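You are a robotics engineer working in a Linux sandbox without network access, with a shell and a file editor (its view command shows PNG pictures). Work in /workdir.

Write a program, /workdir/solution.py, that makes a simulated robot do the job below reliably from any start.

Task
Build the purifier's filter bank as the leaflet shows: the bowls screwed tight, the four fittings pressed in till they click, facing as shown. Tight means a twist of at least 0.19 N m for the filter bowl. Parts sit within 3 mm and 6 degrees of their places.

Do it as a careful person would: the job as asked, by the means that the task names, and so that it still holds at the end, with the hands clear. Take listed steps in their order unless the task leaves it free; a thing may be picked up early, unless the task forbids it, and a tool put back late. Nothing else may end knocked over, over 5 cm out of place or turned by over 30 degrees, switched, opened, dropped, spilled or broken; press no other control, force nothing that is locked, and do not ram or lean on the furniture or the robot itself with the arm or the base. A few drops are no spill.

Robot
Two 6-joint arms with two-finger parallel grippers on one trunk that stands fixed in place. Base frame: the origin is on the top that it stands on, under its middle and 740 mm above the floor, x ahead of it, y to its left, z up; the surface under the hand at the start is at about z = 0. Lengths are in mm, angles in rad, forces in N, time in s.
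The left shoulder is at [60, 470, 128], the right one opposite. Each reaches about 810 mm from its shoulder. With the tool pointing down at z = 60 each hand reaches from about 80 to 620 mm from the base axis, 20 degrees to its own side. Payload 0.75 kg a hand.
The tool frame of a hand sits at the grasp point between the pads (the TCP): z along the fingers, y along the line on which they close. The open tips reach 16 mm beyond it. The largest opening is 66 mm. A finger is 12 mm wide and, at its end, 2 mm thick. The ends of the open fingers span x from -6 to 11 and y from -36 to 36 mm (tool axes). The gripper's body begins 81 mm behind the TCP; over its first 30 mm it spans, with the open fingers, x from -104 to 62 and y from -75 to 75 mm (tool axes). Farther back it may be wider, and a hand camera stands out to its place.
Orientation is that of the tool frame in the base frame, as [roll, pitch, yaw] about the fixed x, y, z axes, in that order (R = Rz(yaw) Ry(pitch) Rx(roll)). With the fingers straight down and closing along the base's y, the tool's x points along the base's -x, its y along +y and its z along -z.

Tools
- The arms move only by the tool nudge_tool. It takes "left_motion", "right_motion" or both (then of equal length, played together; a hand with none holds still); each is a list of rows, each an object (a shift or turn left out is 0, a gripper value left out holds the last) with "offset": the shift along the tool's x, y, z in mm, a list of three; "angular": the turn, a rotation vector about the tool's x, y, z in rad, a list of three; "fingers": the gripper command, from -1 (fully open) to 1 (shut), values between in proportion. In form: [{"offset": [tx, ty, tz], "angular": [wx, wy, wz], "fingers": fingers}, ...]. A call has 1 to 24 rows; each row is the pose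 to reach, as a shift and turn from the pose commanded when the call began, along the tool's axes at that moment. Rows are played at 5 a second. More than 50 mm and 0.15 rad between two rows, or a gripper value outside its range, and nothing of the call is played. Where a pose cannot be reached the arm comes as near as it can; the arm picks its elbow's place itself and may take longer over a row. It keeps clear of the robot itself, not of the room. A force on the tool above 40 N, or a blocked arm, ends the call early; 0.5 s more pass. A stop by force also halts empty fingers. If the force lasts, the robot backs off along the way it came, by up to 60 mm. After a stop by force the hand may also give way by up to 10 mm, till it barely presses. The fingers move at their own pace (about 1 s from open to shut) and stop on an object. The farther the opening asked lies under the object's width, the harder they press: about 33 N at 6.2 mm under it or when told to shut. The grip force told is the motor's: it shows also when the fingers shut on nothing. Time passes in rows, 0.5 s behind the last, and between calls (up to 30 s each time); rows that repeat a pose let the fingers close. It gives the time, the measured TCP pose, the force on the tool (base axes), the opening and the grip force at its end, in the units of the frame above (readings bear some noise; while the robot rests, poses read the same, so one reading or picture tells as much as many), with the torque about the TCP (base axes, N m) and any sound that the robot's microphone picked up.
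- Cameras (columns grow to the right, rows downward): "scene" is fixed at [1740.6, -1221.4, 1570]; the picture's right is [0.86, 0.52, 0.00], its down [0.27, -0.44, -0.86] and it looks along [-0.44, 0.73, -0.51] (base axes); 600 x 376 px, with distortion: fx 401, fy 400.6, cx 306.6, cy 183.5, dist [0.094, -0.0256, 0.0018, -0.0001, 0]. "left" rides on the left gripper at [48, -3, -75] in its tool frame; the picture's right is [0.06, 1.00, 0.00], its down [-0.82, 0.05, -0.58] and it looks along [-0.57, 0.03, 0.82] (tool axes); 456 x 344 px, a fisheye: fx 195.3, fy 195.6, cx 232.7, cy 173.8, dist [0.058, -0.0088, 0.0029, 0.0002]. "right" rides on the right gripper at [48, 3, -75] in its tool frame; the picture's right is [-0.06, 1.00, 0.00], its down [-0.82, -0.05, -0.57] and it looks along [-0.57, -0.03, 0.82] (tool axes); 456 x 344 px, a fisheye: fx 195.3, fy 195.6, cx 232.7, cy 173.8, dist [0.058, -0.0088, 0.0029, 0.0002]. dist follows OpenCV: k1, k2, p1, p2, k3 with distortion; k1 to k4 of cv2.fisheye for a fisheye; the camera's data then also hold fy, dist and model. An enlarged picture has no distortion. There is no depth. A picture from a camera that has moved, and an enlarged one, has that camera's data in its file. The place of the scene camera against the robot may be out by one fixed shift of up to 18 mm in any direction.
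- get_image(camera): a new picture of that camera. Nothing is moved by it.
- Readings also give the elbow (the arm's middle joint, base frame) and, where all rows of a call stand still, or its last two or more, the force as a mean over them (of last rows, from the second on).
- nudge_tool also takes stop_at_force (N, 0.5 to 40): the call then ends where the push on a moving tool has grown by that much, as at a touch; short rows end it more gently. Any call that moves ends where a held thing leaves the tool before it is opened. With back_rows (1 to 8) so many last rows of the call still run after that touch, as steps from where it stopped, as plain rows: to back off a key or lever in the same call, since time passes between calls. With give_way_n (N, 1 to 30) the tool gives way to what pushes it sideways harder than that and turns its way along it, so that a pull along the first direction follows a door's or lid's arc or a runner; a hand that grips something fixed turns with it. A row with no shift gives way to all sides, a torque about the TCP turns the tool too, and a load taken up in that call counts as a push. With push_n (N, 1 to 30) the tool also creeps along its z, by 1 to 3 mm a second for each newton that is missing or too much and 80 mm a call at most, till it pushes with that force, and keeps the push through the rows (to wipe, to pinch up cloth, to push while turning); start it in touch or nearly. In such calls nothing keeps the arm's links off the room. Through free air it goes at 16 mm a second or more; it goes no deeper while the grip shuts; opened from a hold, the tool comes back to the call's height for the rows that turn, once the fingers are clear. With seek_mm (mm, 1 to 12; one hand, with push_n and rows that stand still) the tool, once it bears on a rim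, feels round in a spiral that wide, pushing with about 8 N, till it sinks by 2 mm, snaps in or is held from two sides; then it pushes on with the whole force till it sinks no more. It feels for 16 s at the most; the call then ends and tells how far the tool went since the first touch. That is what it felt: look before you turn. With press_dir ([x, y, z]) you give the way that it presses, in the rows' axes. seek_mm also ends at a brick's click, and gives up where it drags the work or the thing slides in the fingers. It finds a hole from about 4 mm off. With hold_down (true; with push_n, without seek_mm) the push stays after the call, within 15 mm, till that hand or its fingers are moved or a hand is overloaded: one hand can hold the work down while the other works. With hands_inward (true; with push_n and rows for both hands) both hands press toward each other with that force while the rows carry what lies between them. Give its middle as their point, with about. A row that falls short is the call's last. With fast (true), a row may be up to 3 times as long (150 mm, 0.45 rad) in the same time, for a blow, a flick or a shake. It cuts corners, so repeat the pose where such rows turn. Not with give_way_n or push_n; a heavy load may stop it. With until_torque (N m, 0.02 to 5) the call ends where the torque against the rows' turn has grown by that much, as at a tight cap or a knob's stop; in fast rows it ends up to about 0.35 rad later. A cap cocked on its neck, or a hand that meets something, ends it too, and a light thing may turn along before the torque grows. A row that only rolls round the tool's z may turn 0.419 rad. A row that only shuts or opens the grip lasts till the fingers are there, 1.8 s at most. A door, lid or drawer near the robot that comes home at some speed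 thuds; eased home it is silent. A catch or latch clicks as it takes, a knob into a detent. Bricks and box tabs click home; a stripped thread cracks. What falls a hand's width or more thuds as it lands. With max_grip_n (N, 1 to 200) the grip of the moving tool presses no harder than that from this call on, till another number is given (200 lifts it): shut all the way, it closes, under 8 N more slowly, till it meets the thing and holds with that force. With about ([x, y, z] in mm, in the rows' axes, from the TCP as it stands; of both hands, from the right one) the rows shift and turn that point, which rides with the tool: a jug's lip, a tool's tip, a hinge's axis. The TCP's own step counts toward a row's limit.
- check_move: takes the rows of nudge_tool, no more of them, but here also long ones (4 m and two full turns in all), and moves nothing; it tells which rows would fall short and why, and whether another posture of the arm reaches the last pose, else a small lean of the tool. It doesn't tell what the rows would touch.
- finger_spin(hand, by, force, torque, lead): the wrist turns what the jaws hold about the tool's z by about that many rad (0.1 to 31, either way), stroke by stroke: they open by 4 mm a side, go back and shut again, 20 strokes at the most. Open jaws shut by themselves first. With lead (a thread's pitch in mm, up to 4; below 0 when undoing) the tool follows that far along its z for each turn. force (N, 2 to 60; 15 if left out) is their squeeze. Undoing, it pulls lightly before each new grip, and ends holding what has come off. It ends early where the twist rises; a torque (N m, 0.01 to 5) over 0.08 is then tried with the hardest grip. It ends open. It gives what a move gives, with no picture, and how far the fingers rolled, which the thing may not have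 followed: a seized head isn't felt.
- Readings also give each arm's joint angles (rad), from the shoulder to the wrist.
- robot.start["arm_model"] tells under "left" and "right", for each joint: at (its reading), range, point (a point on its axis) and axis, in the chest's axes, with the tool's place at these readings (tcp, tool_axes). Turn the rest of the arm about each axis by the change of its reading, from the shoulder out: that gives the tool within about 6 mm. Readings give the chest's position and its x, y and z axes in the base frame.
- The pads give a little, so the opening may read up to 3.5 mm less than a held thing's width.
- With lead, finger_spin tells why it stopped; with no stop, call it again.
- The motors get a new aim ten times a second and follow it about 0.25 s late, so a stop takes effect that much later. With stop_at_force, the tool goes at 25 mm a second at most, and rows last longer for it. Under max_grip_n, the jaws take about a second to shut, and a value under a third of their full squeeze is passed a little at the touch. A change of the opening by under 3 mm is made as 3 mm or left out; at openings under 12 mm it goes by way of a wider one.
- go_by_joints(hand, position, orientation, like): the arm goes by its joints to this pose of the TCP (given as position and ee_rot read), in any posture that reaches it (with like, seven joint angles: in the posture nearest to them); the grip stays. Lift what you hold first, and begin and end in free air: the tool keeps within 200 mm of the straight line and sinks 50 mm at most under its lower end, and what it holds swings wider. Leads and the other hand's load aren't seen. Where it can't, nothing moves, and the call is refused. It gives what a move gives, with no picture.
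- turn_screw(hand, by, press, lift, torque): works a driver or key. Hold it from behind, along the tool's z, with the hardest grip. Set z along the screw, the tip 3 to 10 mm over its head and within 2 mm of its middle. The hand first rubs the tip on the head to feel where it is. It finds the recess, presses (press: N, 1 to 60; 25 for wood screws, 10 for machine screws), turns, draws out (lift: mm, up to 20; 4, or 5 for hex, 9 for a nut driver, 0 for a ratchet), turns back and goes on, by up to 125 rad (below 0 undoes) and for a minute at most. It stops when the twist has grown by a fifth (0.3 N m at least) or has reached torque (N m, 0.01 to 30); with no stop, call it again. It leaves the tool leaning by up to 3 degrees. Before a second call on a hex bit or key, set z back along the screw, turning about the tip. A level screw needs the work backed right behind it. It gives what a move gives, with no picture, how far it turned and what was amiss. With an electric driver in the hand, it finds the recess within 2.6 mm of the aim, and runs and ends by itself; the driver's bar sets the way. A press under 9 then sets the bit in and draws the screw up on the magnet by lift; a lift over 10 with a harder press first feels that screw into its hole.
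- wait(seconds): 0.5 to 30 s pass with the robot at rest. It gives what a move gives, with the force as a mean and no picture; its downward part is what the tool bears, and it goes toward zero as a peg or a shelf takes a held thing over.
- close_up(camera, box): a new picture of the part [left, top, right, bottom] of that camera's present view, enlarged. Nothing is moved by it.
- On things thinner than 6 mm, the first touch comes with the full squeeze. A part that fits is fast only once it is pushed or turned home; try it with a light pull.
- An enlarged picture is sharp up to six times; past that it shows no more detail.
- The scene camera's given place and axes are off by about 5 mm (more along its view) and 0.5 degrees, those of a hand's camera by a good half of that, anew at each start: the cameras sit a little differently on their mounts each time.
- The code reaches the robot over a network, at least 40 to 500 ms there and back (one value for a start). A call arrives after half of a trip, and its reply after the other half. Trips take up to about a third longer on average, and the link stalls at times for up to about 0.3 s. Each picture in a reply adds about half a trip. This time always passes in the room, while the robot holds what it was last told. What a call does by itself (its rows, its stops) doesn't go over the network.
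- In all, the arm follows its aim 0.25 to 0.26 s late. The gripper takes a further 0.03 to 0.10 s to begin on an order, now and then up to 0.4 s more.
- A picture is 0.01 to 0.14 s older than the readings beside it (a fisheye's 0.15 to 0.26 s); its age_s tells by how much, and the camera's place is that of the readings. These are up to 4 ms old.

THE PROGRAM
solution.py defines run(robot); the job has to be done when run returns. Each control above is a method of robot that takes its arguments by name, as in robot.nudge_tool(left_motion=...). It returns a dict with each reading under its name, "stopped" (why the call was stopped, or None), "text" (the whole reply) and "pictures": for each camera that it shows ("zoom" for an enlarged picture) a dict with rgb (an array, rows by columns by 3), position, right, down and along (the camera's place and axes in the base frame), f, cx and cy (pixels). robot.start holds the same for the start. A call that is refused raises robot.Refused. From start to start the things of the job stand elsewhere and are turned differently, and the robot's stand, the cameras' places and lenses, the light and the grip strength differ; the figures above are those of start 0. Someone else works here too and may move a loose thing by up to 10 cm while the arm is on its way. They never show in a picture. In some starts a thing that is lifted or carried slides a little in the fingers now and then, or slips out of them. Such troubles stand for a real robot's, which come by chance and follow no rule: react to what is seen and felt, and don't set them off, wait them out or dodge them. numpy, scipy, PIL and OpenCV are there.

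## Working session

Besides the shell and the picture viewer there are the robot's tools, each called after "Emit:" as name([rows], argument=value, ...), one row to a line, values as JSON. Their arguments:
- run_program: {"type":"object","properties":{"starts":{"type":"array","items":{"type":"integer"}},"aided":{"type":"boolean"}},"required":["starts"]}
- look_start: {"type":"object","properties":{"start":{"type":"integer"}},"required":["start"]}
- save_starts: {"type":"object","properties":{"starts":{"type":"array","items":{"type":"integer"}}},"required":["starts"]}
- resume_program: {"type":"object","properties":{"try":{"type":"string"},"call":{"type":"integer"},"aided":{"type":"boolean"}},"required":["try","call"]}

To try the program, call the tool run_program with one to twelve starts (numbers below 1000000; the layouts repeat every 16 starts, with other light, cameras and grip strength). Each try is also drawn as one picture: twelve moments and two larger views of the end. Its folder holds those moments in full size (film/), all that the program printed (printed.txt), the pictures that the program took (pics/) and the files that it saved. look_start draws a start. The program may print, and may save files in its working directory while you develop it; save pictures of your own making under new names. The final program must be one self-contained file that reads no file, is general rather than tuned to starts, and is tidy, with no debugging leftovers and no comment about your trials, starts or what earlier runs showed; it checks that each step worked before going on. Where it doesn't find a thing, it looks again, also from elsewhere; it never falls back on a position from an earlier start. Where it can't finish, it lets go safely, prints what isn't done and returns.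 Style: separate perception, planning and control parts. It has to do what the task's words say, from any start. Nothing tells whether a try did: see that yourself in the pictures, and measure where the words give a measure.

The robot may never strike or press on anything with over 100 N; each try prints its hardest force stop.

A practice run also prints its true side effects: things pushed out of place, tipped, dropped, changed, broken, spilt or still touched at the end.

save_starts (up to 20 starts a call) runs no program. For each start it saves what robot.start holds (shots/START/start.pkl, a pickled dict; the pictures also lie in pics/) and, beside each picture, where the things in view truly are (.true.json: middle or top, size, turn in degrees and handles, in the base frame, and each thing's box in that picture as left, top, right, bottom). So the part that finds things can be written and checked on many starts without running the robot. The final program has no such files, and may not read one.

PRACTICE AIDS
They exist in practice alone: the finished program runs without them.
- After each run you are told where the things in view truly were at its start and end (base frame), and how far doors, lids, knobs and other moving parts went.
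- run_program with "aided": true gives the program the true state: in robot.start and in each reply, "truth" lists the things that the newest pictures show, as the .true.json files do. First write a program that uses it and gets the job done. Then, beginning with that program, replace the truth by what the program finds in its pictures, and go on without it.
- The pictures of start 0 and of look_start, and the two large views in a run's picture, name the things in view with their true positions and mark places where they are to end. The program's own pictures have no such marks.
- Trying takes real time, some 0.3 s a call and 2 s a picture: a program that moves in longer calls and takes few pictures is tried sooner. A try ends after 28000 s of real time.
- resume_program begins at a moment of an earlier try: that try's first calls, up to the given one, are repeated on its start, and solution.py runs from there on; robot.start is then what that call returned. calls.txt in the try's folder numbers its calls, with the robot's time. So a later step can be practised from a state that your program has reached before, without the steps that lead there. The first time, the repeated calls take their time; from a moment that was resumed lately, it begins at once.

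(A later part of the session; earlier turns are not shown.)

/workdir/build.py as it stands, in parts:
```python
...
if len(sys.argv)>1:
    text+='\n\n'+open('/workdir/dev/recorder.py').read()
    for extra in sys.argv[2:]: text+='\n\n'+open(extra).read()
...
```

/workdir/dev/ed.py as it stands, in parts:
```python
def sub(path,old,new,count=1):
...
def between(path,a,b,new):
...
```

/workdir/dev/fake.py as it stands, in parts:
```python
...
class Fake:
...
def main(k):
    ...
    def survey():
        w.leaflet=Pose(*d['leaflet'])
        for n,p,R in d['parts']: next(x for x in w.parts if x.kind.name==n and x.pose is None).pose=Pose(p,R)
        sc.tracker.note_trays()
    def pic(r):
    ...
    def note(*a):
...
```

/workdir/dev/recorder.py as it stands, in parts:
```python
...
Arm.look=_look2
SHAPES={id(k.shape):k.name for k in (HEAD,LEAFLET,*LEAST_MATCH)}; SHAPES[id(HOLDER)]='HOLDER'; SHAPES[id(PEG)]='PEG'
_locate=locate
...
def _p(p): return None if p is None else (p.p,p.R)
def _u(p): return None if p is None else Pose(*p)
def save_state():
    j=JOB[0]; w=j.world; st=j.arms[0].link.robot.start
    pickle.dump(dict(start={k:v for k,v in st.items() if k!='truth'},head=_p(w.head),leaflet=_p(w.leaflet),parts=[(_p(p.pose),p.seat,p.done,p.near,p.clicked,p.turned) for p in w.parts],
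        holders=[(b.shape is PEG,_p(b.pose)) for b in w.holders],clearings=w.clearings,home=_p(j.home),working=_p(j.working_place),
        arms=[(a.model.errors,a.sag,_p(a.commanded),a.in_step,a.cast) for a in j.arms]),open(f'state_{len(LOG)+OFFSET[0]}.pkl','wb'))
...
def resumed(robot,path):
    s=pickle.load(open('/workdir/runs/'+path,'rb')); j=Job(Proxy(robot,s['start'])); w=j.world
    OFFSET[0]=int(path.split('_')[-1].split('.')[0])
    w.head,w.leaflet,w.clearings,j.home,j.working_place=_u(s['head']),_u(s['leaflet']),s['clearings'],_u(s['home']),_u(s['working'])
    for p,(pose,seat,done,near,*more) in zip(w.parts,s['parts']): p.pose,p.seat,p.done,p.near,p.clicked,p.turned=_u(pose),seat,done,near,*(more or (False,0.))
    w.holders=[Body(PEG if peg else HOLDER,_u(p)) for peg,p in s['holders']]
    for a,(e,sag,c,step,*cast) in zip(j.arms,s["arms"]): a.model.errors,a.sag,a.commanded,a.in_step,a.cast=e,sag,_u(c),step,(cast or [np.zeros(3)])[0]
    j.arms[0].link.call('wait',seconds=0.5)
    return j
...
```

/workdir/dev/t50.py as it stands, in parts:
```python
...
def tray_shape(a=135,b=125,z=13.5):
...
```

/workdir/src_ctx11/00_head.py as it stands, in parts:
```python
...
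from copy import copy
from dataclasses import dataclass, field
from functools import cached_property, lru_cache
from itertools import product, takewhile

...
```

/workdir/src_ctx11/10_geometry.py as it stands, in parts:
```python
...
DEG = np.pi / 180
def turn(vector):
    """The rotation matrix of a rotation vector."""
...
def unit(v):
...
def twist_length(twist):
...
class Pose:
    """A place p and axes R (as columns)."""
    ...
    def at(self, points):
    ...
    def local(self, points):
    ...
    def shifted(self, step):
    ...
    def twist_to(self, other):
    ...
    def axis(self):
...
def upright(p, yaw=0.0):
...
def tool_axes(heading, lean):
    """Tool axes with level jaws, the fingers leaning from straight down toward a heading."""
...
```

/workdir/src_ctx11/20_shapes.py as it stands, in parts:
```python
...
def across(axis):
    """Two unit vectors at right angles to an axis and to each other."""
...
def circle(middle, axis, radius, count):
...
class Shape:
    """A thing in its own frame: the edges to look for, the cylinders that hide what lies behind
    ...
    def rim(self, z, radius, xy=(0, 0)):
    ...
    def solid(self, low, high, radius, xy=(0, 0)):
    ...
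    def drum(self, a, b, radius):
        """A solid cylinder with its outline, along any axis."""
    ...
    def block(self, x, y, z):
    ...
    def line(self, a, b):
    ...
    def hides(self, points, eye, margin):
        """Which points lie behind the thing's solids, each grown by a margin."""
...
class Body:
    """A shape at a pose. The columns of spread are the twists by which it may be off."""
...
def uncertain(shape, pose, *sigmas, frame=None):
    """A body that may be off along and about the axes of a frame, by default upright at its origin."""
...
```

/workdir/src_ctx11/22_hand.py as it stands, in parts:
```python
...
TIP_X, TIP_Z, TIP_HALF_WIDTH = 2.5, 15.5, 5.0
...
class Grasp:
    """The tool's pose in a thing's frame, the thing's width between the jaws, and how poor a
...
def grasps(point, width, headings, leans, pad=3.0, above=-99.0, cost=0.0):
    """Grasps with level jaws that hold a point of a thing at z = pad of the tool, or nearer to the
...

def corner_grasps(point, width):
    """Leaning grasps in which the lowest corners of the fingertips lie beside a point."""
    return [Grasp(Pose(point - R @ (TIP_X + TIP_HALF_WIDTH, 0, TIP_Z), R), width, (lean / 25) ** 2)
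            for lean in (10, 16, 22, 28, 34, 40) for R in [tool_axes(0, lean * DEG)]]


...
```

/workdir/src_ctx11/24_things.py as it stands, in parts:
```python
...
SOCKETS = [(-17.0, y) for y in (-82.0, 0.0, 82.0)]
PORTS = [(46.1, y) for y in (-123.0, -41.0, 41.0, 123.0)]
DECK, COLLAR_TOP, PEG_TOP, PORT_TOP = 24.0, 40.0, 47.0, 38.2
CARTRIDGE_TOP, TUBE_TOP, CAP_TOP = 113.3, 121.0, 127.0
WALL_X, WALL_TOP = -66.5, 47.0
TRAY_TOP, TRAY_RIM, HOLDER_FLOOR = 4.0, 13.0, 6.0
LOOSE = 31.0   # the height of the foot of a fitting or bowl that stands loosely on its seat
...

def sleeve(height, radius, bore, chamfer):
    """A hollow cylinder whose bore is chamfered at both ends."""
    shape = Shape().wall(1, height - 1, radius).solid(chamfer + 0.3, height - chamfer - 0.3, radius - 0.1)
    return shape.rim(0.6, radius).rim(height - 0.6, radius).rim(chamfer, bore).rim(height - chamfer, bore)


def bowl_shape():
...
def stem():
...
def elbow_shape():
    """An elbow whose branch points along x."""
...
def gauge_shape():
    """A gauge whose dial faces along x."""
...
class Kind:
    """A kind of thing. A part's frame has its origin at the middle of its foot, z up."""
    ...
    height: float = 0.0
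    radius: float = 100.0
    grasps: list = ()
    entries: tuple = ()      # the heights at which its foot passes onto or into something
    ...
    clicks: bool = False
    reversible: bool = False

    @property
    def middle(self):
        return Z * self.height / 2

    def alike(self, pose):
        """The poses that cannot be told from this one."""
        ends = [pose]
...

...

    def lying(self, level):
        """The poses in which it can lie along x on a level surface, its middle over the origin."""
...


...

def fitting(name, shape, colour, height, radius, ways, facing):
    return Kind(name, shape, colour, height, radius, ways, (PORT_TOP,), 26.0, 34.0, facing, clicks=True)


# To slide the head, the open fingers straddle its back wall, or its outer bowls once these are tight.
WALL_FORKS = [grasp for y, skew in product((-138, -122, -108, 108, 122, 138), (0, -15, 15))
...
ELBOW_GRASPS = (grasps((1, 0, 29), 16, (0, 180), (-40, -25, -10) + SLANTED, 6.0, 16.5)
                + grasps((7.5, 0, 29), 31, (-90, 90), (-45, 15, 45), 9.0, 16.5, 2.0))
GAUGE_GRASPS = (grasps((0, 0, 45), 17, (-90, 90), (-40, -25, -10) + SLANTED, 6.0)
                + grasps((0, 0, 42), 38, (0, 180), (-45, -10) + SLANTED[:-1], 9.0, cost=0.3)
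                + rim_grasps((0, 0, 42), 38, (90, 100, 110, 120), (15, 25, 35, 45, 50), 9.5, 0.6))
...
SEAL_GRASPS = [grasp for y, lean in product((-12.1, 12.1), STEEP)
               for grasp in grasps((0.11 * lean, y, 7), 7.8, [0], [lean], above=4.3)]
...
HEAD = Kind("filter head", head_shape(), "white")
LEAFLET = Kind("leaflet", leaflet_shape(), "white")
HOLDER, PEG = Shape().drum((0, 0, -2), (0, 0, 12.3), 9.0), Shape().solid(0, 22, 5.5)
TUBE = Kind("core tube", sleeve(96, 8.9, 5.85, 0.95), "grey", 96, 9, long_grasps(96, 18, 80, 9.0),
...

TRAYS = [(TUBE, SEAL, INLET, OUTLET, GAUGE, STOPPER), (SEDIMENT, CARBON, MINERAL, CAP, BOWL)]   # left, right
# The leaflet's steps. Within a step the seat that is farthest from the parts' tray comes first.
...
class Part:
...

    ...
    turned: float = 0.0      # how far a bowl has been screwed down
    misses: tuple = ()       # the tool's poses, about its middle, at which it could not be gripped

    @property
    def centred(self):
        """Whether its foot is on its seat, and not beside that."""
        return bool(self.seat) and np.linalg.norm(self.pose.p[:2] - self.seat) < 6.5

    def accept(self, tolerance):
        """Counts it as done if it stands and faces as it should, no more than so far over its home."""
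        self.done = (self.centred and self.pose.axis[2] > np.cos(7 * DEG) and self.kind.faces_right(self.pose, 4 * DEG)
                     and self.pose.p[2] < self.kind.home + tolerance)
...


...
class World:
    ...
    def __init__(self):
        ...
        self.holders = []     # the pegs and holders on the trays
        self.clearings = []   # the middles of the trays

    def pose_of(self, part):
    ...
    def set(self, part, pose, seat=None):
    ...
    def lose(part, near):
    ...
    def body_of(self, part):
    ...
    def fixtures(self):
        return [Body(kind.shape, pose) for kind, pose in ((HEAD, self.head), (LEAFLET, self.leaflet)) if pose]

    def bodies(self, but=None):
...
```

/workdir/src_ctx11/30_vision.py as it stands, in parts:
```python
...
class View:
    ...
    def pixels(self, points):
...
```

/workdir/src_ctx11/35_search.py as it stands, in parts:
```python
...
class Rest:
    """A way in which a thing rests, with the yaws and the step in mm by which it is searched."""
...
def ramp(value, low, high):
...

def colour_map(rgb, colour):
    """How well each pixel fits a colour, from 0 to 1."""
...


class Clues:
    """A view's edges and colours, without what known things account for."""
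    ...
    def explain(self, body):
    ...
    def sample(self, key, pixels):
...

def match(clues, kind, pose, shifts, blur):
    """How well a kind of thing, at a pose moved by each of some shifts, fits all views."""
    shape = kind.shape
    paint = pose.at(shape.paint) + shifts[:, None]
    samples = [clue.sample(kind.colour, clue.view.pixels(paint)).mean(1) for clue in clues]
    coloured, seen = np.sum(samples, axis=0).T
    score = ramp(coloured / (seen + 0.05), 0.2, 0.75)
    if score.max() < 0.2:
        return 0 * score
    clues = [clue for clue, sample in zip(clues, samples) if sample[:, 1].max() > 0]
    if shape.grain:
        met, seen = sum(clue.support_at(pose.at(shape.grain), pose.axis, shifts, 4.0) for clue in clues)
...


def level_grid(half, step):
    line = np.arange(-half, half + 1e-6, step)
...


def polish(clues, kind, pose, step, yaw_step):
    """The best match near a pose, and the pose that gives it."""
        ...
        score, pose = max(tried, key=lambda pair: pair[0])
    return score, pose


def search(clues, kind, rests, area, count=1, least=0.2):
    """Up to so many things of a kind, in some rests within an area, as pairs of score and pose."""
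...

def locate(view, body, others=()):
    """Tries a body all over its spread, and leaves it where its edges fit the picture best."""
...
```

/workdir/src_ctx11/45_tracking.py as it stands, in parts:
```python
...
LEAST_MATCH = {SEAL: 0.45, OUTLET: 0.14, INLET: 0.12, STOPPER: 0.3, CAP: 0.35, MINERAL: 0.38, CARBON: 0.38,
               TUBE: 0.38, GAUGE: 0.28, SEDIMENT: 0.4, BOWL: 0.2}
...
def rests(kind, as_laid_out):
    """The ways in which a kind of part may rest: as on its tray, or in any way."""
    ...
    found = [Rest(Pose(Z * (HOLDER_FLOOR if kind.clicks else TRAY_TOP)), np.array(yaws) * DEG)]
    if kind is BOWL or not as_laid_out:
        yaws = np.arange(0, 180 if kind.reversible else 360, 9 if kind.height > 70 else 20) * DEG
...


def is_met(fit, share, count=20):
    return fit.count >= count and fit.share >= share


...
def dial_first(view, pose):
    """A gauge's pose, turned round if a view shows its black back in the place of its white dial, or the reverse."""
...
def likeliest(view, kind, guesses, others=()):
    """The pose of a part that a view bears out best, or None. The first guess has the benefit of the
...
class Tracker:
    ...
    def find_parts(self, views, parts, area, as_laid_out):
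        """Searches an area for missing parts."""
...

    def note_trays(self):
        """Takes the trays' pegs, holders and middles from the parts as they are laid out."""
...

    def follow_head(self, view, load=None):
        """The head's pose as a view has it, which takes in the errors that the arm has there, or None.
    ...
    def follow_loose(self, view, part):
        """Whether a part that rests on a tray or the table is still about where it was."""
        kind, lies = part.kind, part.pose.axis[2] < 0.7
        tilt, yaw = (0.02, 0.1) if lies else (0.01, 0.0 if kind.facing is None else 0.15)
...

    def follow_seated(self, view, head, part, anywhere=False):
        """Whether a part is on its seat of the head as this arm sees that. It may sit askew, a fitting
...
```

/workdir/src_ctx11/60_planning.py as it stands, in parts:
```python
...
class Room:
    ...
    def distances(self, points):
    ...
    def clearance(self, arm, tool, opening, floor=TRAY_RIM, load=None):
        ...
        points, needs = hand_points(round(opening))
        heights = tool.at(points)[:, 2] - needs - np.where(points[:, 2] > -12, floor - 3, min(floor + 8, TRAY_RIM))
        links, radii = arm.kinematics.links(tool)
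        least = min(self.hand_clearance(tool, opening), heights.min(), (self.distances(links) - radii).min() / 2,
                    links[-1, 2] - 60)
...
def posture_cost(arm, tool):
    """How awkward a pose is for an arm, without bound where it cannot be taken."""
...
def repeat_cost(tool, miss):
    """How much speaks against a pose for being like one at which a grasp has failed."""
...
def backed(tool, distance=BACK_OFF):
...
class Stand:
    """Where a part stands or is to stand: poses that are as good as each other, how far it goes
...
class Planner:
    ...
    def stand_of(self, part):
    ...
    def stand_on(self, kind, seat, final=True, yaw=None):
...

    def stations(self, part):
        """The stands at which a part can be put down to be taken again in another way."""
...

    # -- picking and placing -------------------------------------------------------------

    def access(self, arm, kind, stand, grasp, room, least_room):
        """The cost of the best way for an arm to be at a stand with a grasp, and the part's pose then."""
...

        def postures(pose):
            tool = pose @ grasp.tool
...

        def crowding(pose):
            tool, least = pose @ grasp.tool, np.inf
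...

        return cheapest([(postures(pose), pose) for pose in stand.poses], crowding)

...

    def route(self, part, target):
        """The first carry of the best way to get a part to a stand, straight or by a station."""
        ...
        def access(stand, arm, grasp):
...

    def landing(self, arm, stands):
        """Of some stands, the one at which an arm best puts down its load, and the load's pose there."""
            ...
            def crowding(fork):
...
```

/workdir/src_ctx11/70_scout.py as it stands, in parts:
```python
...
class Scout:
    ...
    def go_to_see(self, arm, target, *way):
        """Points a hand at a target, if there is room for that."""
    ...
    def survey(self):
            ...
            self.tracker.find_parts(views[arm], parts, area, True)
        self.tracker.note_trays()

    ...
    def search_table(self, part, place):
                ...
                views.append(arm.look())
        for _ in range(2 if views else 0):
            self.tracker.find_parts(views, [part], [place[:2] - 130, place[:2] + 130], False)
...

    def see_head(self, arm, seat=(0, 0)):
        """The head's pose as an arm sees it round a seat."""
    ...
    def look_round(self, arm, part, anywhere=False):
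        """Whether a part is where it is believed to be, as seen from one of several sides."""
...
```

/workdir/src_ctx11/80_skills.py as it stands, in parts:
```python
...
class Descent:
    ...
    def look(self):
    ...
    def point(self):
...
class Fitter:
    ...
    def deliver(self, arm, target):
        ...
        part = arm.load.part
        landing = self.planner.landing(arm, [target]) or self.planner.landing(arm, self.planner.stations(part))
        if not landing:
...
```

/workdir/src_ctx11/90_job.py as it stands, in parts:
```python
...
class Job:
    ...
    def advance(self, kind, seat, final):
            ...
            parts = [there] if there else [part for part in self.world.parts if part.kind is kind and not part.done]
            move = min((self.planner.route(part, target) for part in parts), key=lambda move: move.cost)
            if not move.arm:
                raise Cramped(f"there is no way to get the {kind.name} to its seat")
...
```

View /workdir/view/a.png

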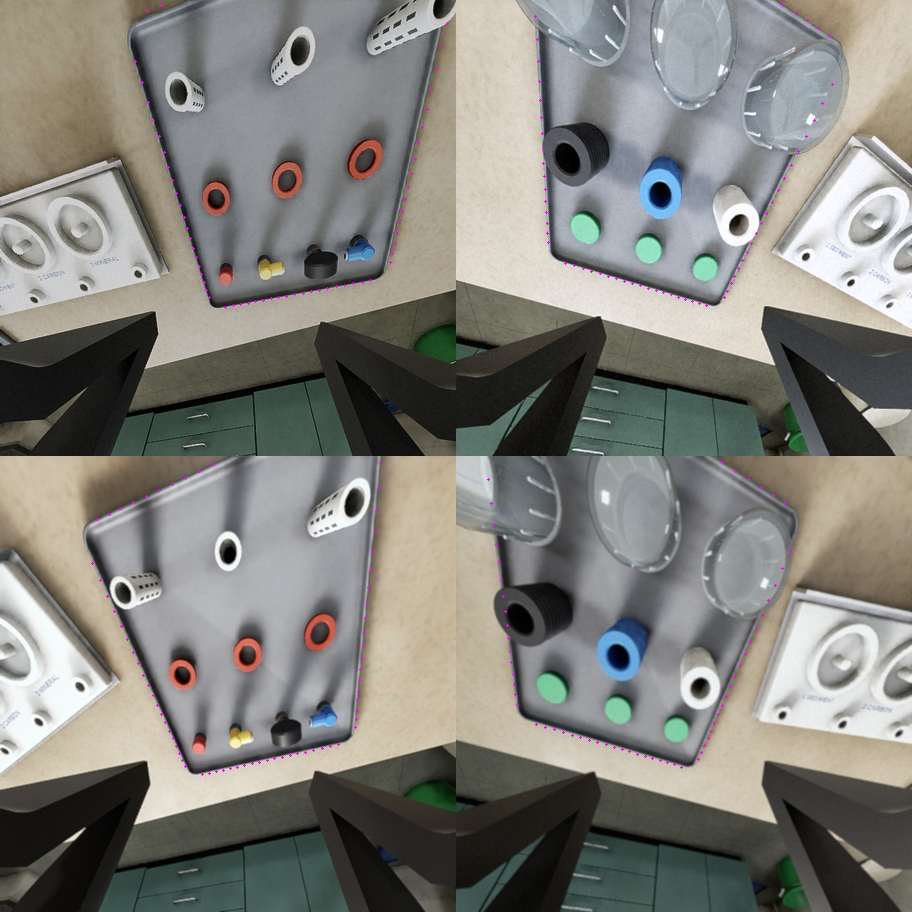

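```bash
cd /workdir/dev; export OMP_NUM_THREADS=1; cat > e10.py <<'E'
from ed import *
sub('00_head.py','from itertools import product, takewhile','from heapq import heappop, heappush\nfrom itertools import count as counter, product, takewhile')
# ---------------- hand
sub('22_hand.py','def corner_grasps(','''def tip_grasps(point, width, headings, leans, pads=(9.5, 13.5)):
    """Grasps near the fingertips for a thing that has fallen over, and so lies close to the table."""
    return [Grasp(Pose(point - R @ [TIP_X, 0, pad], R), width, 1.0 + (pad / 10) ** 4)
            for heading, lean, pad in product(headings, leans, pads) for R in [tool_axes(heading * DEG, lean * DEG)]]


def corner_grasps(''')
# ---------------- things
sub('24_things.py','def sleeve(','''def tray_shape():
    """A tray's rim. As an obstacle it is a little lower than it is, since a fingertip may rest on it."""
    shape = Shape(spots=[(x, y, TRAY_TOP) for x in (-100, -50, 0, 50, 100) for y in (-90, 0, 90)], spacing=12.0)
    for x, y in (TRAY_HALF, -TRAY_HALF):
        shape.line((-0.9 * x, y, TRAY_RIM), (0.9 * x, y, TRAY_RIM)).block((-x, x), (y - 3, y + 3), (0, TRAY_RIM - 3))
        shape.line((x, -0.9 * y, TRAY_RIM), (x, 0.9 * y, TRAY_RIM)).block((x - 3, x + 3), (-y, y), (0, TRAY_RIM - 3))
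    return shape


def sleeve(''')
sub('24_things.py','TRAY_TOP, TRAY_RIM, HOLDER_FLOOR = 4.0, 13.0, 6.0','TRAY_HALF, TRAY_TOP, TRAY_RIM, HOLDER_FLOOR = np.array([132.0, 122.0]), 4.0, 13.0, 6.0')
between('24_things.py','    reversible: bool = False','    @property\n    def middle','''    reversible: bool = False
    spare_grasps: list = ()  # for when it has fallen over
    tumbles: tuple = ((90, 0),)   # how it may lie then: its tilt and its roll about itself, in degrees
    trim: tuple = ()         # further pairs of a colour and points that show it

''')
between('24_things.py','    def lying(self, level):','def fitting(','''    def laid(self, axes, point):
        """Its pose with some axes when it rests on a level surface, its middle over a point of that."""
        return Pose(point - axes @ self.middle * [1, 1, 0] - Z * (self.shape.skin @ axes.T)[:, 2].min(), axes)

    @property
    def attitudes(self):
        """The axes with which it may lie."""
        return [turn(Y * tilt * DEG) @ turn(Z * roll * DEG) for tilt, roll in self.tumbles]


def is_upright(pose):
    return pose.axis[2] > np.cos(10 * DEG)


STEEP, SLANTED = (5, 15, 25, 33, 40), (5, 15, 25, 35, 45, 55)
# The leans with which a thing that lies is stood up, turned round, and stood on its head or laid down from that.
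RIGHTING, ACROSS, INVERTING = (-55, -45, -40, 50, 55, 65), (-110, -90, -70, 70, 90, 110), (-140, -130, 130, 140, 175)
ALL_ROUND = RIGHTING + ACROSS + INVERTING


def rod(name, shape, colour, height, radius, top, entries, home, push):
    """A long part that is the same either way up."""
    pads = (9.5, 13.5) if radius < 15 else (4.0, 9.5)
    spare = (tip_grasps((0, 0, top), 2 * radius, [0], RIGHTING + ACROSS, pads)
             + tip_grasps((0, 0, 0.55 * height), 2 * radius, [0], RIGHTING + ACROSS, pads))
    return Kind(name, shape, colour, height, radius, grasps((0, 0, top), 2 * radius, [0], SLANTED + (-25, -45), 4.0),
                entries, home, push, reversible=True, spare_grasps=spare)


def cartridge(name, colour):
    return rod(f"{name} cartridge", sleeve(79, 19.1, 9.85, 1.65), colour, 79, 19, 64, (TUBE_TOP,), 34.3, 25.0)


''')
between('24_things.py','def fitting(','# To slide the head','''def fitting(name, shape, colour, height, radius, ways, facing, **more):
    return Kind(name, shape, colour, height, radius, ways, (PORT_TOP,), 26.0, 34.0, facing, clicks=True, **more)


def elbow(name, colour, facing):
    spare = tip_grasps((7.5, 0, 29), 31, (-90, 90), ALL_ROUND) + tip_grasps((0, 0, 28), 16, (0, 180), ALL_ROUND)
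    tumbles = (*((90, roll) for roll in (90, -90, 180, 135, -135, 45, -45, 0)), (180, 0))
    return fitting(name, elbow_shape(), colour, 38, 8, ELBOW_GRASPS, facing, spare_grasps=spare, tumbles=tumbles)


''')
between('24_things.py','HOLDER, PEG = ','TRAYS = [','''TRAY = Kind("tray", tray_shape(), "grey")
HOLDER, PEG = Shape().drum((0, 0, -2), (0, 0, 12.3), 9.0), Shape().solid(0, 22, 5.5)
EITHER_END = ((90, 0), (180, 0))
TUBE = rod("core tube", sleeve(96, 8.9, 5.85, 0.95), "grey", 96, 9, 80, (PEG_TOP,), 25.0, 15.0)
SEAL = Kind("rubber seal", sleeve(9.3, 16, 9.6, 1.35), "red", 9.3, 16, SEAL_GRASPS, (TUBE_TOP,), 25.0, 34.0,
            reversible=True, spare_grasps=[grasp for y in (-12.1, 12.1)
                                           for grasp in tip_grasps((0, y, 8), 7.8, [0], RIGHTING, (13.5,))])
SEDIMENT, CARBON, MINERAL = cartridge("sediment", "white"), cartridge("carbon", "black"), cartridge("mineral", "blue")
CAP = Kind("end cap", Shape().drum((0, 0, 0.4), (0, 0, 12.9), 17).rim(14, 15.7).rim(0, 9.5), "green", 14, 17,
           grasps((0, 0, 9), 34, [0], STEEP, above=3.5), (TUBE_TOP,), CARTRIDGE_TOP, 25.0,
           spare_grasps=tip_grasps((0, 0, 7), 34, [0], ALL_ROUND, (11.0,)), tumbles=EITHER_END)
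BOWL = Kind("filter bowl", bowl_shape(), "clear", 112, 26, grasps((0, 0, 96), 53, [0], SLANTED + (-25, -45), 4.0),
            (CAP_TOP, CARTRIDGE_TOP, COLLAR_TOP), 25.0, tumbles=EITHER_END,
            spare_grasps=(tip_grasps((0, 0, 90), 53, [0], RIGHTING + ACROSS, (3.0,))
                          + tip_grasps((0, 0, 7), 51, [0], ACROSS + INVERTING, (9.5,))))
INLET, OUTLET = elbow("blue inlet elbow", "blue", -np.pi / 2), elbow("yellow outlet elbow", "yellow", np.pi / 2)
GAUGE = fitting("pressure gauge", gauge_shape(), "black", 61, 8.5, GAUGE_GRASPS, 0.0,
                spare_grasps=(tip_grasps((0, 0, 42), 38, (0, 180), RIGHTING + ACROSS)
                              + tip_grasps((0, 0, 44), 17, (-90, 90), RIGHTING + ACROSS, (6.0,))),
                tumbles=((90, 0), (90, 180), (70, 90), (70, -90)),
                trim=[("yellow", np.vstack([circle(Z * z, Z, 2.5, 4) for z in (5, 11, 17)]))])
STOPPER = fitting("red stopper", stem().drum((0, 0, 13.45), (0, 0, 28.55), 9.05).rim(29.4, 7.3), "red", 29.4, 9,
                  STOPPER_GRASPS, None, spare_grasps=tip_grasps((0, 0, 22), 18, [0], ALL_ROUND), tumbles=EITHER_END)

''')
sub('24_things.py','''        self.clearings = []   # the middles of the trays
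''','''        self.trays = []

    def surface(self, point):
        """The point of the table, or of a tray's floor, under a point."""
        on_tray = any(np.all(np.abs(tray.local(point)[:2]) < TRAY_HALF) for tray in self.trays)
        return np.r_[point[:2], TRAY_TOP * on_tray]
''')
sub('24_things.py','''        return [Body(kind.shape, pose) for kind, pose in ((HEAD, self.head), (LEAFLET, self.leaflet)) if pose]''',
'''        things = [(HEAD, self.head), (LEAFLET, self.leaflet)] + [(TRAY, tray) for tray in self.trays]
        return [Body(kind.shape, pose) for kind, pose in things if pose]''')
# ---------------- search
between('35_search.py','def match(','    if shape.grain:','''def match(clues, kind, pose, shifts, blur):
    """How well a kind of thing, at a pose moved by each of some shifts, fits all views."""
    shape, score = kind.shape, 0.0
    for colour, points in [*kind.trim, (kind.colour, shape.paint)]:
        samples = [clue.sample(colour, clue.view.pixels(pose.at(points) + shifts[:, None])).mean(1) for clue in clues]
        coloured, seen = np.sum(samples, axis=0).T
        score = np.maximum(score, ramp(coloured / (seen + 0.05), 0.2, 0.75))
    if score.max() < 0.2:
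        return 0 * score
    clues = [clue for clue, sample in zip(clues, samples) if sample[:, 1].max() > 0]
''')
sub('35_search.py','def level_grid(','''def spill(clues, kind, pose):
    """The share of the band round a thing's outline that has its colour too, where that is a bright one."""
    shares = [0.0]
    for clue in clues if kind.colour in BRIGHT_COLOURS else ():
        eye = pose.local(clue.view.pose.p)
        away, half = unit(kind.middle - eye), kind.height / 2 + kind.radius + 12
        points = kind.middle + half * away + level_grid(half, 3.0)[:, :2] @ across(away)
        band = points[kind.shape.hides(points, eye, 7.0) & ~kind.shape.hides(points, eye, 2.0)]
        shares.append(clue.sample(kind.colour, clue.view.pixels(pose.at(band))[None])[..., 0].mean())
    return min(shares[1:] or shares)


def level_grid(''')
sub('35_search.py','def colour_map(','''BRIGHT_COLOURS = ("red", "green", "blue", "yellow")


def colour_map(''')
between('35_search.py','    return score, pose\n\n\ndef search','def locate(','''    return score * (1 - spill(clues, kind, pose)), pose


def rough_matches(clues, kind, rests, area):
    """For each rest, yaw and tile of an area the best match, as triples of score, pose and rest, best first."""
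    found = []
    for rest in rests:
        half = 7 * rest.step
        shifts = level_grid(half, rest.step)
        xs, ys = (np.arange(low + half, max(high, low + 1) + half, 2 * half + rest.step) for low, high in np.transpose(area))
        for yaw, x, y in product(rest.yaws, xs, ys):
            pose = upright((x, y, 0), yaw) @ rest.pose
            scores = match(clues, kind, pose, shifts, 0.6 * rest.step)
            found.append((scores.max(), pose.shifted(shifts[scores.argmax()]), rest))
    return sorted(found, key=lambda c: -c[0])


def polished(clues, kind, matches):
    return sorted(((*polish(clues, kind, pose, rest.step, rest.yaw_step), rest) for _, pose, rest in matches),
                  key=lambda c: -c[0])


def search(clues, kind, rests, area, count=1, least=0.2):
    """Up to so many things of a kind, in some rests within an area, as pairs of score and pose."""
    candidates = [c for c in rough_matches(clues, kind, rests, area) if c[0] > 0.4 * least][:4 + 4 * count + 4 * len(rests)]
    found = []
    while len(found) < count and candidates:
        candidates = polished(clues, kind, candidates)
        score, pose, _ = candidates[0]
        if score < least:
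            break
        found.append((score, pose))
        for clue in clues:
            clue.explain(Body(kind.shape, pose))
        candidates = [c for c in candidates if c[0] > 0.7 * least
                      and np.linalg.norm(c[1].at(kind.middle) - pose.at(kind.middle)) > 1.8 * kind.radius]
    return found


''')
# ---------------- tracking
between('45_tracking.py','    if kind is BOWL or not as_laid_out:','def is_met(','''    for axes in kind.attitudes[:1] if as_laid_out and kind is BOWL else () if as_laid_out else kind.attitudes:
        yaws = np.arange(0, 180 if kind.reversible else 360, 9 if kind.height > 70 else 20) * DEG
        is_round = kind.facing is None and axes[2, 2] < -0.9
        found.append(Rest(kind.laid(axes, Z * TRAY_TOP / 2), yaws[:1] if is_round else yaws, 5.0 if kind.height > 70 else 3.5))
    return found


''')
between('45_tracking.py','    def note_trays(self):','    def follow_head(','''    def find_tray(self, views, area):
        clues = [Clues(view, self.world.bodies()) for view in views]
        found = search(clues, TRAY, [Rest(Pose(), np.arange(-15, 16, 3) * DEG, 6.0)], area, least=0.35)
        note('tray', [(round(s, 2), p.p, round(p.yaw / DEG)) for s, p in found])  #dev
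        self.world.trays += [pose for _, pose in found]

    def note_holders(self):
        """Takes the trays' pegs and holders from the parts as they are laid out."""
        self.world.holders = [Body(HOLDER if part.kind.clicks else PEG, part.pose) for part in self.world.parts
                              if part.pose and is_upright(part.pose) and (part.kind.clicks or part.kind is TUBE)]

    def make_out(self, view, part):
        """Whether a close view shows a part about where a search has put it. It may lie in any way there."""
        kind, others, middle = part.kind, self.world.bodies(part), part.pose.at(part.kind.middle)[:2]
        clues, guesses = [Clues(view, others)], []
        for score, pose, _ in polished(clues, kind, rough_matches(clues, kind, rests(kind, False), [middle - 22, middle + 22])[:24]):
            if score > 0.6 * LEAST_MATCH[kind] and all(twist_length(pose.twist_to(other.pose)) > 90 for other in guesses):
                guesses.append(uncertain(kind.shape, pose, 2, 2, 4, 0.12, 0.12, 0.08, frame=Pose(pose.at(kind.middle))))
        return self.settle(view, part, likeliest(view, kind, guesses[:6], others))

    def settle(self, view, part, pose):
        """Takes over the pose that a view has given for a loose part, if there is one."""
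        if pose:
            pose = dial_first(view, pose) if part.kind is GAUGE else pose
            self.world.set(part, upright(pose.p, pose.yaw) if is_upright(pose) else pose)
        return bool(pose)

''')
between('45_tracking.py','        kind, lies = part.kind, part.pose.axis[2] < 0.7','    def follow_seated(','''        kind = part.kind
        tilt, yaw = (0.01, 0.0 if kind.facing is None else 0.15) if is_upright(part.pose) else (0.05, 0.1)
        body = uncertain(kind.shape, part.pose, 4, 4, 1.5, tilt, tilt, yaw, frame=Pose(part.pose.at(kind.middle)))
        pose = likeliest(view, kind, [body], self.world.bodies(part))
        note('loose', kind.name, view.index, pose and part.pose.twist_to(pose) * [1, 1, 1, 57, 57, 57])  #dev
        return self.settle(view, part, pose)

''')
# ---------------- scout
sub('70_scout.py','''        self.tracker.note_trays()''','''            self.tracker.find_tray(views[arm], area + [[100, 100], [-80, -100]])
        self.tracker.note_holders()''')
between('70_scout.py','        for _ in range(2 if views else 0):','    def see_head(','''        for _ in range(3 if views else 0):
            self.tracker.find_parts(views, [part], [place[:2] - 130, place[:2] + 130], False)
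            if not part.pose or self.make_out(arm, part) and self.look_round(arm, part):
                break
            self.tracker.phantoms.append(self.world.body_of(part))
            self.world.lose(part, near)
        return bool(part.pose)

    def make_out(self, arm, part):
        """Whether a close look from one of two sides finds a part near where a search has put it."""
        middle, reach = part.pose.at(part.kind.middle), part.kind.height / 2 + part.kind.radius + 12
        sides = (other for other, heading in product((arm, self.planner.other(arm)), (0.6, -0.4, 0.1))
                 if self.go_to_see(other, middle, 110 + part.kind.height / 2, heading, 0.15))
        return any(self.tracker.make_out(other.look(circle(middle, Z, reach, 12), 6), part) for other in islice(sides, 2))

''')
sub('00_head.py','count as counter, product','count as counter, islice, product')
# ---------------- planning
between('60_planning.py','    def stations(self, part):','    # -- picking and placing','''    def free_spots(self, room):
        """The roomiest points of the trays and of the table round them."""
        middles = np.array([tray.p for tray in self.world.trays] + [self.world.head.p])
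        low, high = middles.min(0) - 70, middles.max(0) + 70
        points = np.array([self.world.surface((x, y, 0)) for x in np.arange(280, high[0], 20)
                           for y in np.arange(low[1], high[1], 20)])
        free, spots = np.minimum(room.distances(points + 5 * Z), 90), []
        while len(spots) < 8 and free.max() > 30:
            spots.append(points[free.argmax()])
            free[np.linalg.norm(points - spots[-1], axis=1) < 90] = 0
        return spots

    def stations(self, part, fallen):
        """The stands at which a part can be put down to be taken again in another way. One that has
        fallen over may be laid down again."""
        kind, world, yaws = part.kind, self.world, np.arange(0, 360, 30) * DEG
        taken = [other.seat for other in world.parts if other is not part]
        seats = [seat for seat in (PORTS if kind.clicks else SOCKETS if kind is TUBE else []) if seat not in taken]
        stands = [self.stand_on(kind, seat, False, yaw) for seat in ([part.seat] if part.clicked else seats)
                  for yaw in (yaws + 15 * DEG if kind.facing is not None else [0.0])]
        if part.clicked:
            return stands
        room = self.room(part)
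        spots = self.free_spots(room) + [world.surface(point) for point in world.head.at([(112, y, 0) for y in (-30, 0, 30, 60)])]
        poses = [Pose(spot) for spot in spots if kind.radius > 15 or fallen and kind.facing is None]
        if fallen:
            attitudes = kind.attitudes[:1] if kind.facing is None or not part.pose else [part.pose.R, *kind.attitudes[:2]]
            poses += [kind.laid(turn(Z * yaw) @ axes, spot) for spot, axes, yaw in product(spots[:8], attitudes, yaws)]
        return stands + [Stand(kind.alike(pose)) for pose in poses if room.distances(pose.at(kind.shape.skin)).min() > 8]

''')
between('60_planning.py','        def postures(pose):','        def crowding(pose):','''        fingers, jaws = (stand.ups @ grasp.tool.R[:, [2, 1]]).T
        poses = [stand.poses[i] for i in np.flatnonzero((fingers < -0.3) & (np.abs(jaws) < 0.7))]

        def postures(pose):
            tool = pose @ grasp.tool
            cost = posture_cost(arm, tool)
            if cost < np.inf:
                cost = max(cost, posture_cost(arm, backed(tool)), posture_cost(arm, tool.shifted(Z * stand.rise)))
                cost += sum(repeat_cost(tool.shifted(-pose.at(kind.middle)), miss) for miss in stand.misses)
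            return cost + (0.0 if is_upright(pose) else 6 * tool.R[2, 1] ** 2)

''')
sub('60_planning.py','''TRAY_RIM)

        fingers''','''TRAY_RIM)
        fingers''')
sub('60_planning.py','for pose in stand.poses], crowding)','for pose in poses], crowding)')
sub('60_planning.py','''    misses: tuple = ()


@dataclass
class Move''','''    misses: tuple = ()

    @cached_property
    def ups(self):
        """The upward direction in the part's frame, for each pose."""
        return np.array([pose.R[2] for pose in self.poses])


@dataclass
class Move''')
between('60_planning.py','    def route(self, part, target):','    def landing(','''    def route(self, part, target, bound=np.inf):
        """The first carry of the cheapest way, under a bound, to get a part to a stand: straight or by
        stations. The search goes from stands to ways of holding and on to stands, and weighs each such
        step only when its turn has come."""
        kind, room, source = part.kind, self.room(part), self.stand_of(part)
        fallen = not part.seat and not is_upright(part.pose)
        ways = list(product(self.arms, kind.grasps + (kind.spare_grasps if fallen else [])))
        stands, reached, queue, order = [target] + self.stations(part, fallen), {source}, [], counter()

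        def offer(cost, stand, way, node, first, weighed=False):
            if cost < bound and node not in reached:
                heappush(queue, (cost, next(order), stand, way, node, first, weighed))

        for way in ways:
            offer(way[1].cost, source, way, way, None)
        while queue:
            cost, _, stand, way, node, first, weighed = heappop(queue)
            if node in reached:
                continue
            if not weighed:
                more, pose = self.access(way[0], kind, stand, way[1], room, self.least_room)
                offer(cost + more, stand, way, node, first or Move(0, way[0], part, pose, way[1]), True)
                continue
            reached.add(node)
            if node is target:
                return replace(first, cost=cost)
            for end in stands if node is way else ():
                offer(cost + self.REGRASP_COST * (end is not target), end, way, end, replace(first, target=first.target or end))
            for other in ways if node is stand else ():
                offer(cost + other[1].cost, stand, other, other, first)
        return Move(np.inf)

''')
sub('00_head.py','import dataclass, field','import dataclass, field, replace')
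sub('80_skills.py','''self.planner.landing(arm, self.planner.stations(part))''','''self.planner.landing(arm, self.planner.stations(part, False))''')
sub('90_job.py','''            move = min((self.planner.route(part, target) for part in parts), key=lambda move: move.cost)
''','''            move = Move(np.inf)
            for part in sorted(parts, key=lambda part: not is_upright(part.pose)):
                move = min(move, self.planner.route(part, target, move.cost), key=lambda move: move.cost)
''')
E
python3 e10.py; cd ..; python3 - <<'E'
import re
p='/workdir/dev/recorder.py'; s=open(p).read()
s=s.replace("clearings=w.clearings,","trays=[_p(t) for t in w.trays],")
s=s.replace("w.head,w.leaflet,w.clearings,j.home,j.working_place=_u(s['head']),_u(s['leaflet']),s['clearings'],","w.head,w.leaflet,w.trays,j.home,j.working_place=_u(s['head']),_u(s['leaflet']),[_u(t) for t in s['trays']] if 'trays' in s else [Pose(c*[1,1,0]) for c in s['clearings']],")
s=s.replace("for k in (HEAD,LEAFLET,*LEAST_MATCH)}","for k in (HEAD,LEAFLET,TRAY,*LEAST_MATCH)}")
open(p,'w').write(s)
p='/workdir/dev/showv.py'; s=open(p).read(); open(p,'w').write(s.replace("(HEAD,LEAFLET,*","(HEAD,LEAFLET,TRAY,*"))
p='/workdir/dev/fake.py'; s=open(p).read()
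s=s.replace("sc.tracker.note_trays()","sc.tracker.note_holders(); w.trays=[Pose(np.median([x.pose.p for x in w.parts if x.kind in ks],axis=0)*[1,1,0]) for ks in ((SEAL,),(SEDIMENT,CARBON,MINERAL))]")
open(p,'w').write(s)
E
python3 build.py dev dev/opt.py; cd dev; (python3 fake.py 0 1 2 3 5 6 > o1.txt 2>&1 & python3 fake.py 7 9 11 13 14 15 > o2.txt 2>&1; wait); cat o1.txt o2.txt | grep -v "stroke\|forks\|slide from" | cut -c1-150
```

```text
('blue inlet elbow', -123.0) MOVE 6.5 left [524. 362.   6.] -> (46.1, -123.0) hd/lean [-84, 55]
   path right 21 clear 10.2 33.4 16.8 ('filter bowl', 82.0)
('red stopper', 41.0) MOVE 8.0 left [531. 190.   6.] -> (46.1, 41.0) hd/lean [-110, 55]
The filter bank is built.
0 sim 1217 calls 616 pics 214 cpu 37
('mineral cartridge', 82.0) MOVE 6.3 right [ 516. -289.    4.] -> (-17.0, 82.0) hd/lean [90, 45]
('pressure gauge', -41.0) MOVE 5.3 right [451. -19.  30.] -> (46.1, -41.0) hd/lean [116, 35]
('red stopper', 41.0) MOVE 6.9 left [569. 236.   6.] -> (46.1, 41.0) hd/lean [-60, 40]
The filter bank is built.
1 sim 1272 calls 636 pics 220 cpu 37
('mineral cartridge', 82.0) MOVE 7.4 right [ 520. -284.    4.] -> (-17.0, 82.0) hd/lean [110, 45]
('pressure gauge', -41.0) MOVE 5.7 right [456. -17.  30.] -> (46.1, -41.0) hd/lean [106, 35]
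('red stopper', 41.0) MOVE 7.0 left [570. 241.   6.] -> (46.1, 41.0) hd/lean [-60, 40]
The filter bank is built.
2 sim 1269 calls 635 pics 221 cpu 36
   path right 13 clear -1.3 119.3 -1.3 ('blue inlet elbow', -123.0)
('blue inlet elbow', -123.0) MOVE 8.7 left [577. 348.   6.] -> (46.1, -41.0) hd/lean [-84, 45]
('red stopper', 41.0) MOVE 8.0 left [576. 177.   6.] -> (46.1, 41.0) hd/lean [-90, 55]
The filter bank is built.
3 sim 1313 calls 657 pics 229 cpu 39
('blue inlet elbow', -123.0) MOVE 6.4 left [614. 368.   6.] -> (46.1, -123.0) hd/lean [-87, 55]
('pressure gauge', -41.0) MOVE 5.3 right [471. -69.  30.] -> (46.1, -41.0) hd/lean [116, 25]
('red stopper', 41.0) MOVE 8.2 left [600. 197.   6.] -> (46.1, 41.0) hd/lean [-90, 55]
The filter bank is built.
5 sim 1286 calls 642 pics 222 cpu 39
('blue inlet elbow', -123.0) MOVE 9.8 left [608. 409.   6.] -> (46.1, -41.0) hd/lean [-92, 35]
('red stopper', 41.0) MOVE 6.9 left [587. 238.   6.] -> (46.1, 41.0) hd/lean [10, 40]
The filter bank is built.
6 sim 1320 calls 661 pics 229 cpu 41
('blue inlet elbow', -123.0) MOVE 9.3 left [595. 416.   6.] -> (46.1, -41.0) hd/lean [-84, 55]
   path right 55 clear 28.5 30.6 34.0 ('filter bowl', -82.0)
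('red stopper', 41.0) MOVE 7.0 left [600. 245.   6.] -> (46.1, 41.0) hd/lean [10, 40]
The filter bank is built.
7 sim 1324 calls 660 pics 228 cpu 41
('blue inlet elbow', -123.0) MOVE 11.5 left [610. 431.   6.] -> (46.1, -41.0) hd/lean [-78, 35]
('mineral cartridge', 82.0) MOVE 6.9 right [ 530. -279.    4.] -> (-17.0, 82.0) hd/lean [90, 45]
('pressure gauge', -41.0) MOVE 6.2 right [466. -15.  30.] -> (46.1, -41.0) hd/lean [106, 35]
('red stopper', 41.0) MOVE 7.3 left [620. 259.   6.] -> (46.1, 41.0) hd/lean [10, 40]
The filter bank is built.
9 sim 1340 calls 670 pics 231 cpu 38
   path right 57 clear 27.4 30.8 34.0 ('filter bowl', -82.0)
('red stopper', 41.0) MOVE 7.1 left [530. 234.   6.] -> (46.1, 41.0) hd/lean [-70, 40]
The filter bank is built.
11 sim 1282 calls 644 pics 221 cpu 40
('mineral cartridge', 82.0) MOVE 9.0 right [ 535. -278.    4.] -> (-17.0, 82.0) hd/lean [110, 45]
('filter bowl', 82.0) MOVE 8.1 right [ 447. -198.    4.] -> None hd/lean [-10, 45]
('pressure gauge', -41.0) MOVE 7.5 right [481. -14.  31.] -> (46.1, -41.0) hd/lean [106, 35]
('red stopper', 41.0) MOVE 7.9 left [606. 246.   6.] -> (46.1, 41.0) hd/lean [-90, 55]
The filter bank is built.
13 sim 1328 calls 669 pics 229 cpu 40
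('red stopper', 41.0) MOVE 7.9 left [525. 194.   6.] -> (46.1, 41.0) hd/lean [-110, 55]
The filter bank is built.
14 sim 1221 calls 615 pics 214 cpu 38
('mineral cartridge', 82.0) MOVE 6.4 right [ 516. -308.    4.] -> (-17.0, 82.0) hd/lean [90, 45]
('pressure gauge', -41.0) MOVE 5.4 right [451. -16.  30.] -> (46.1, -41.0) hd/lean [116, 35]
('red stopper', 41.0) MOVE 6.7 left [611. 259.   6.] -> (46.1, 41.0) hd/lean [10, 40]
The filter bank is built.
15 sim 1281 calls 641 pics 220 cpu 39
```

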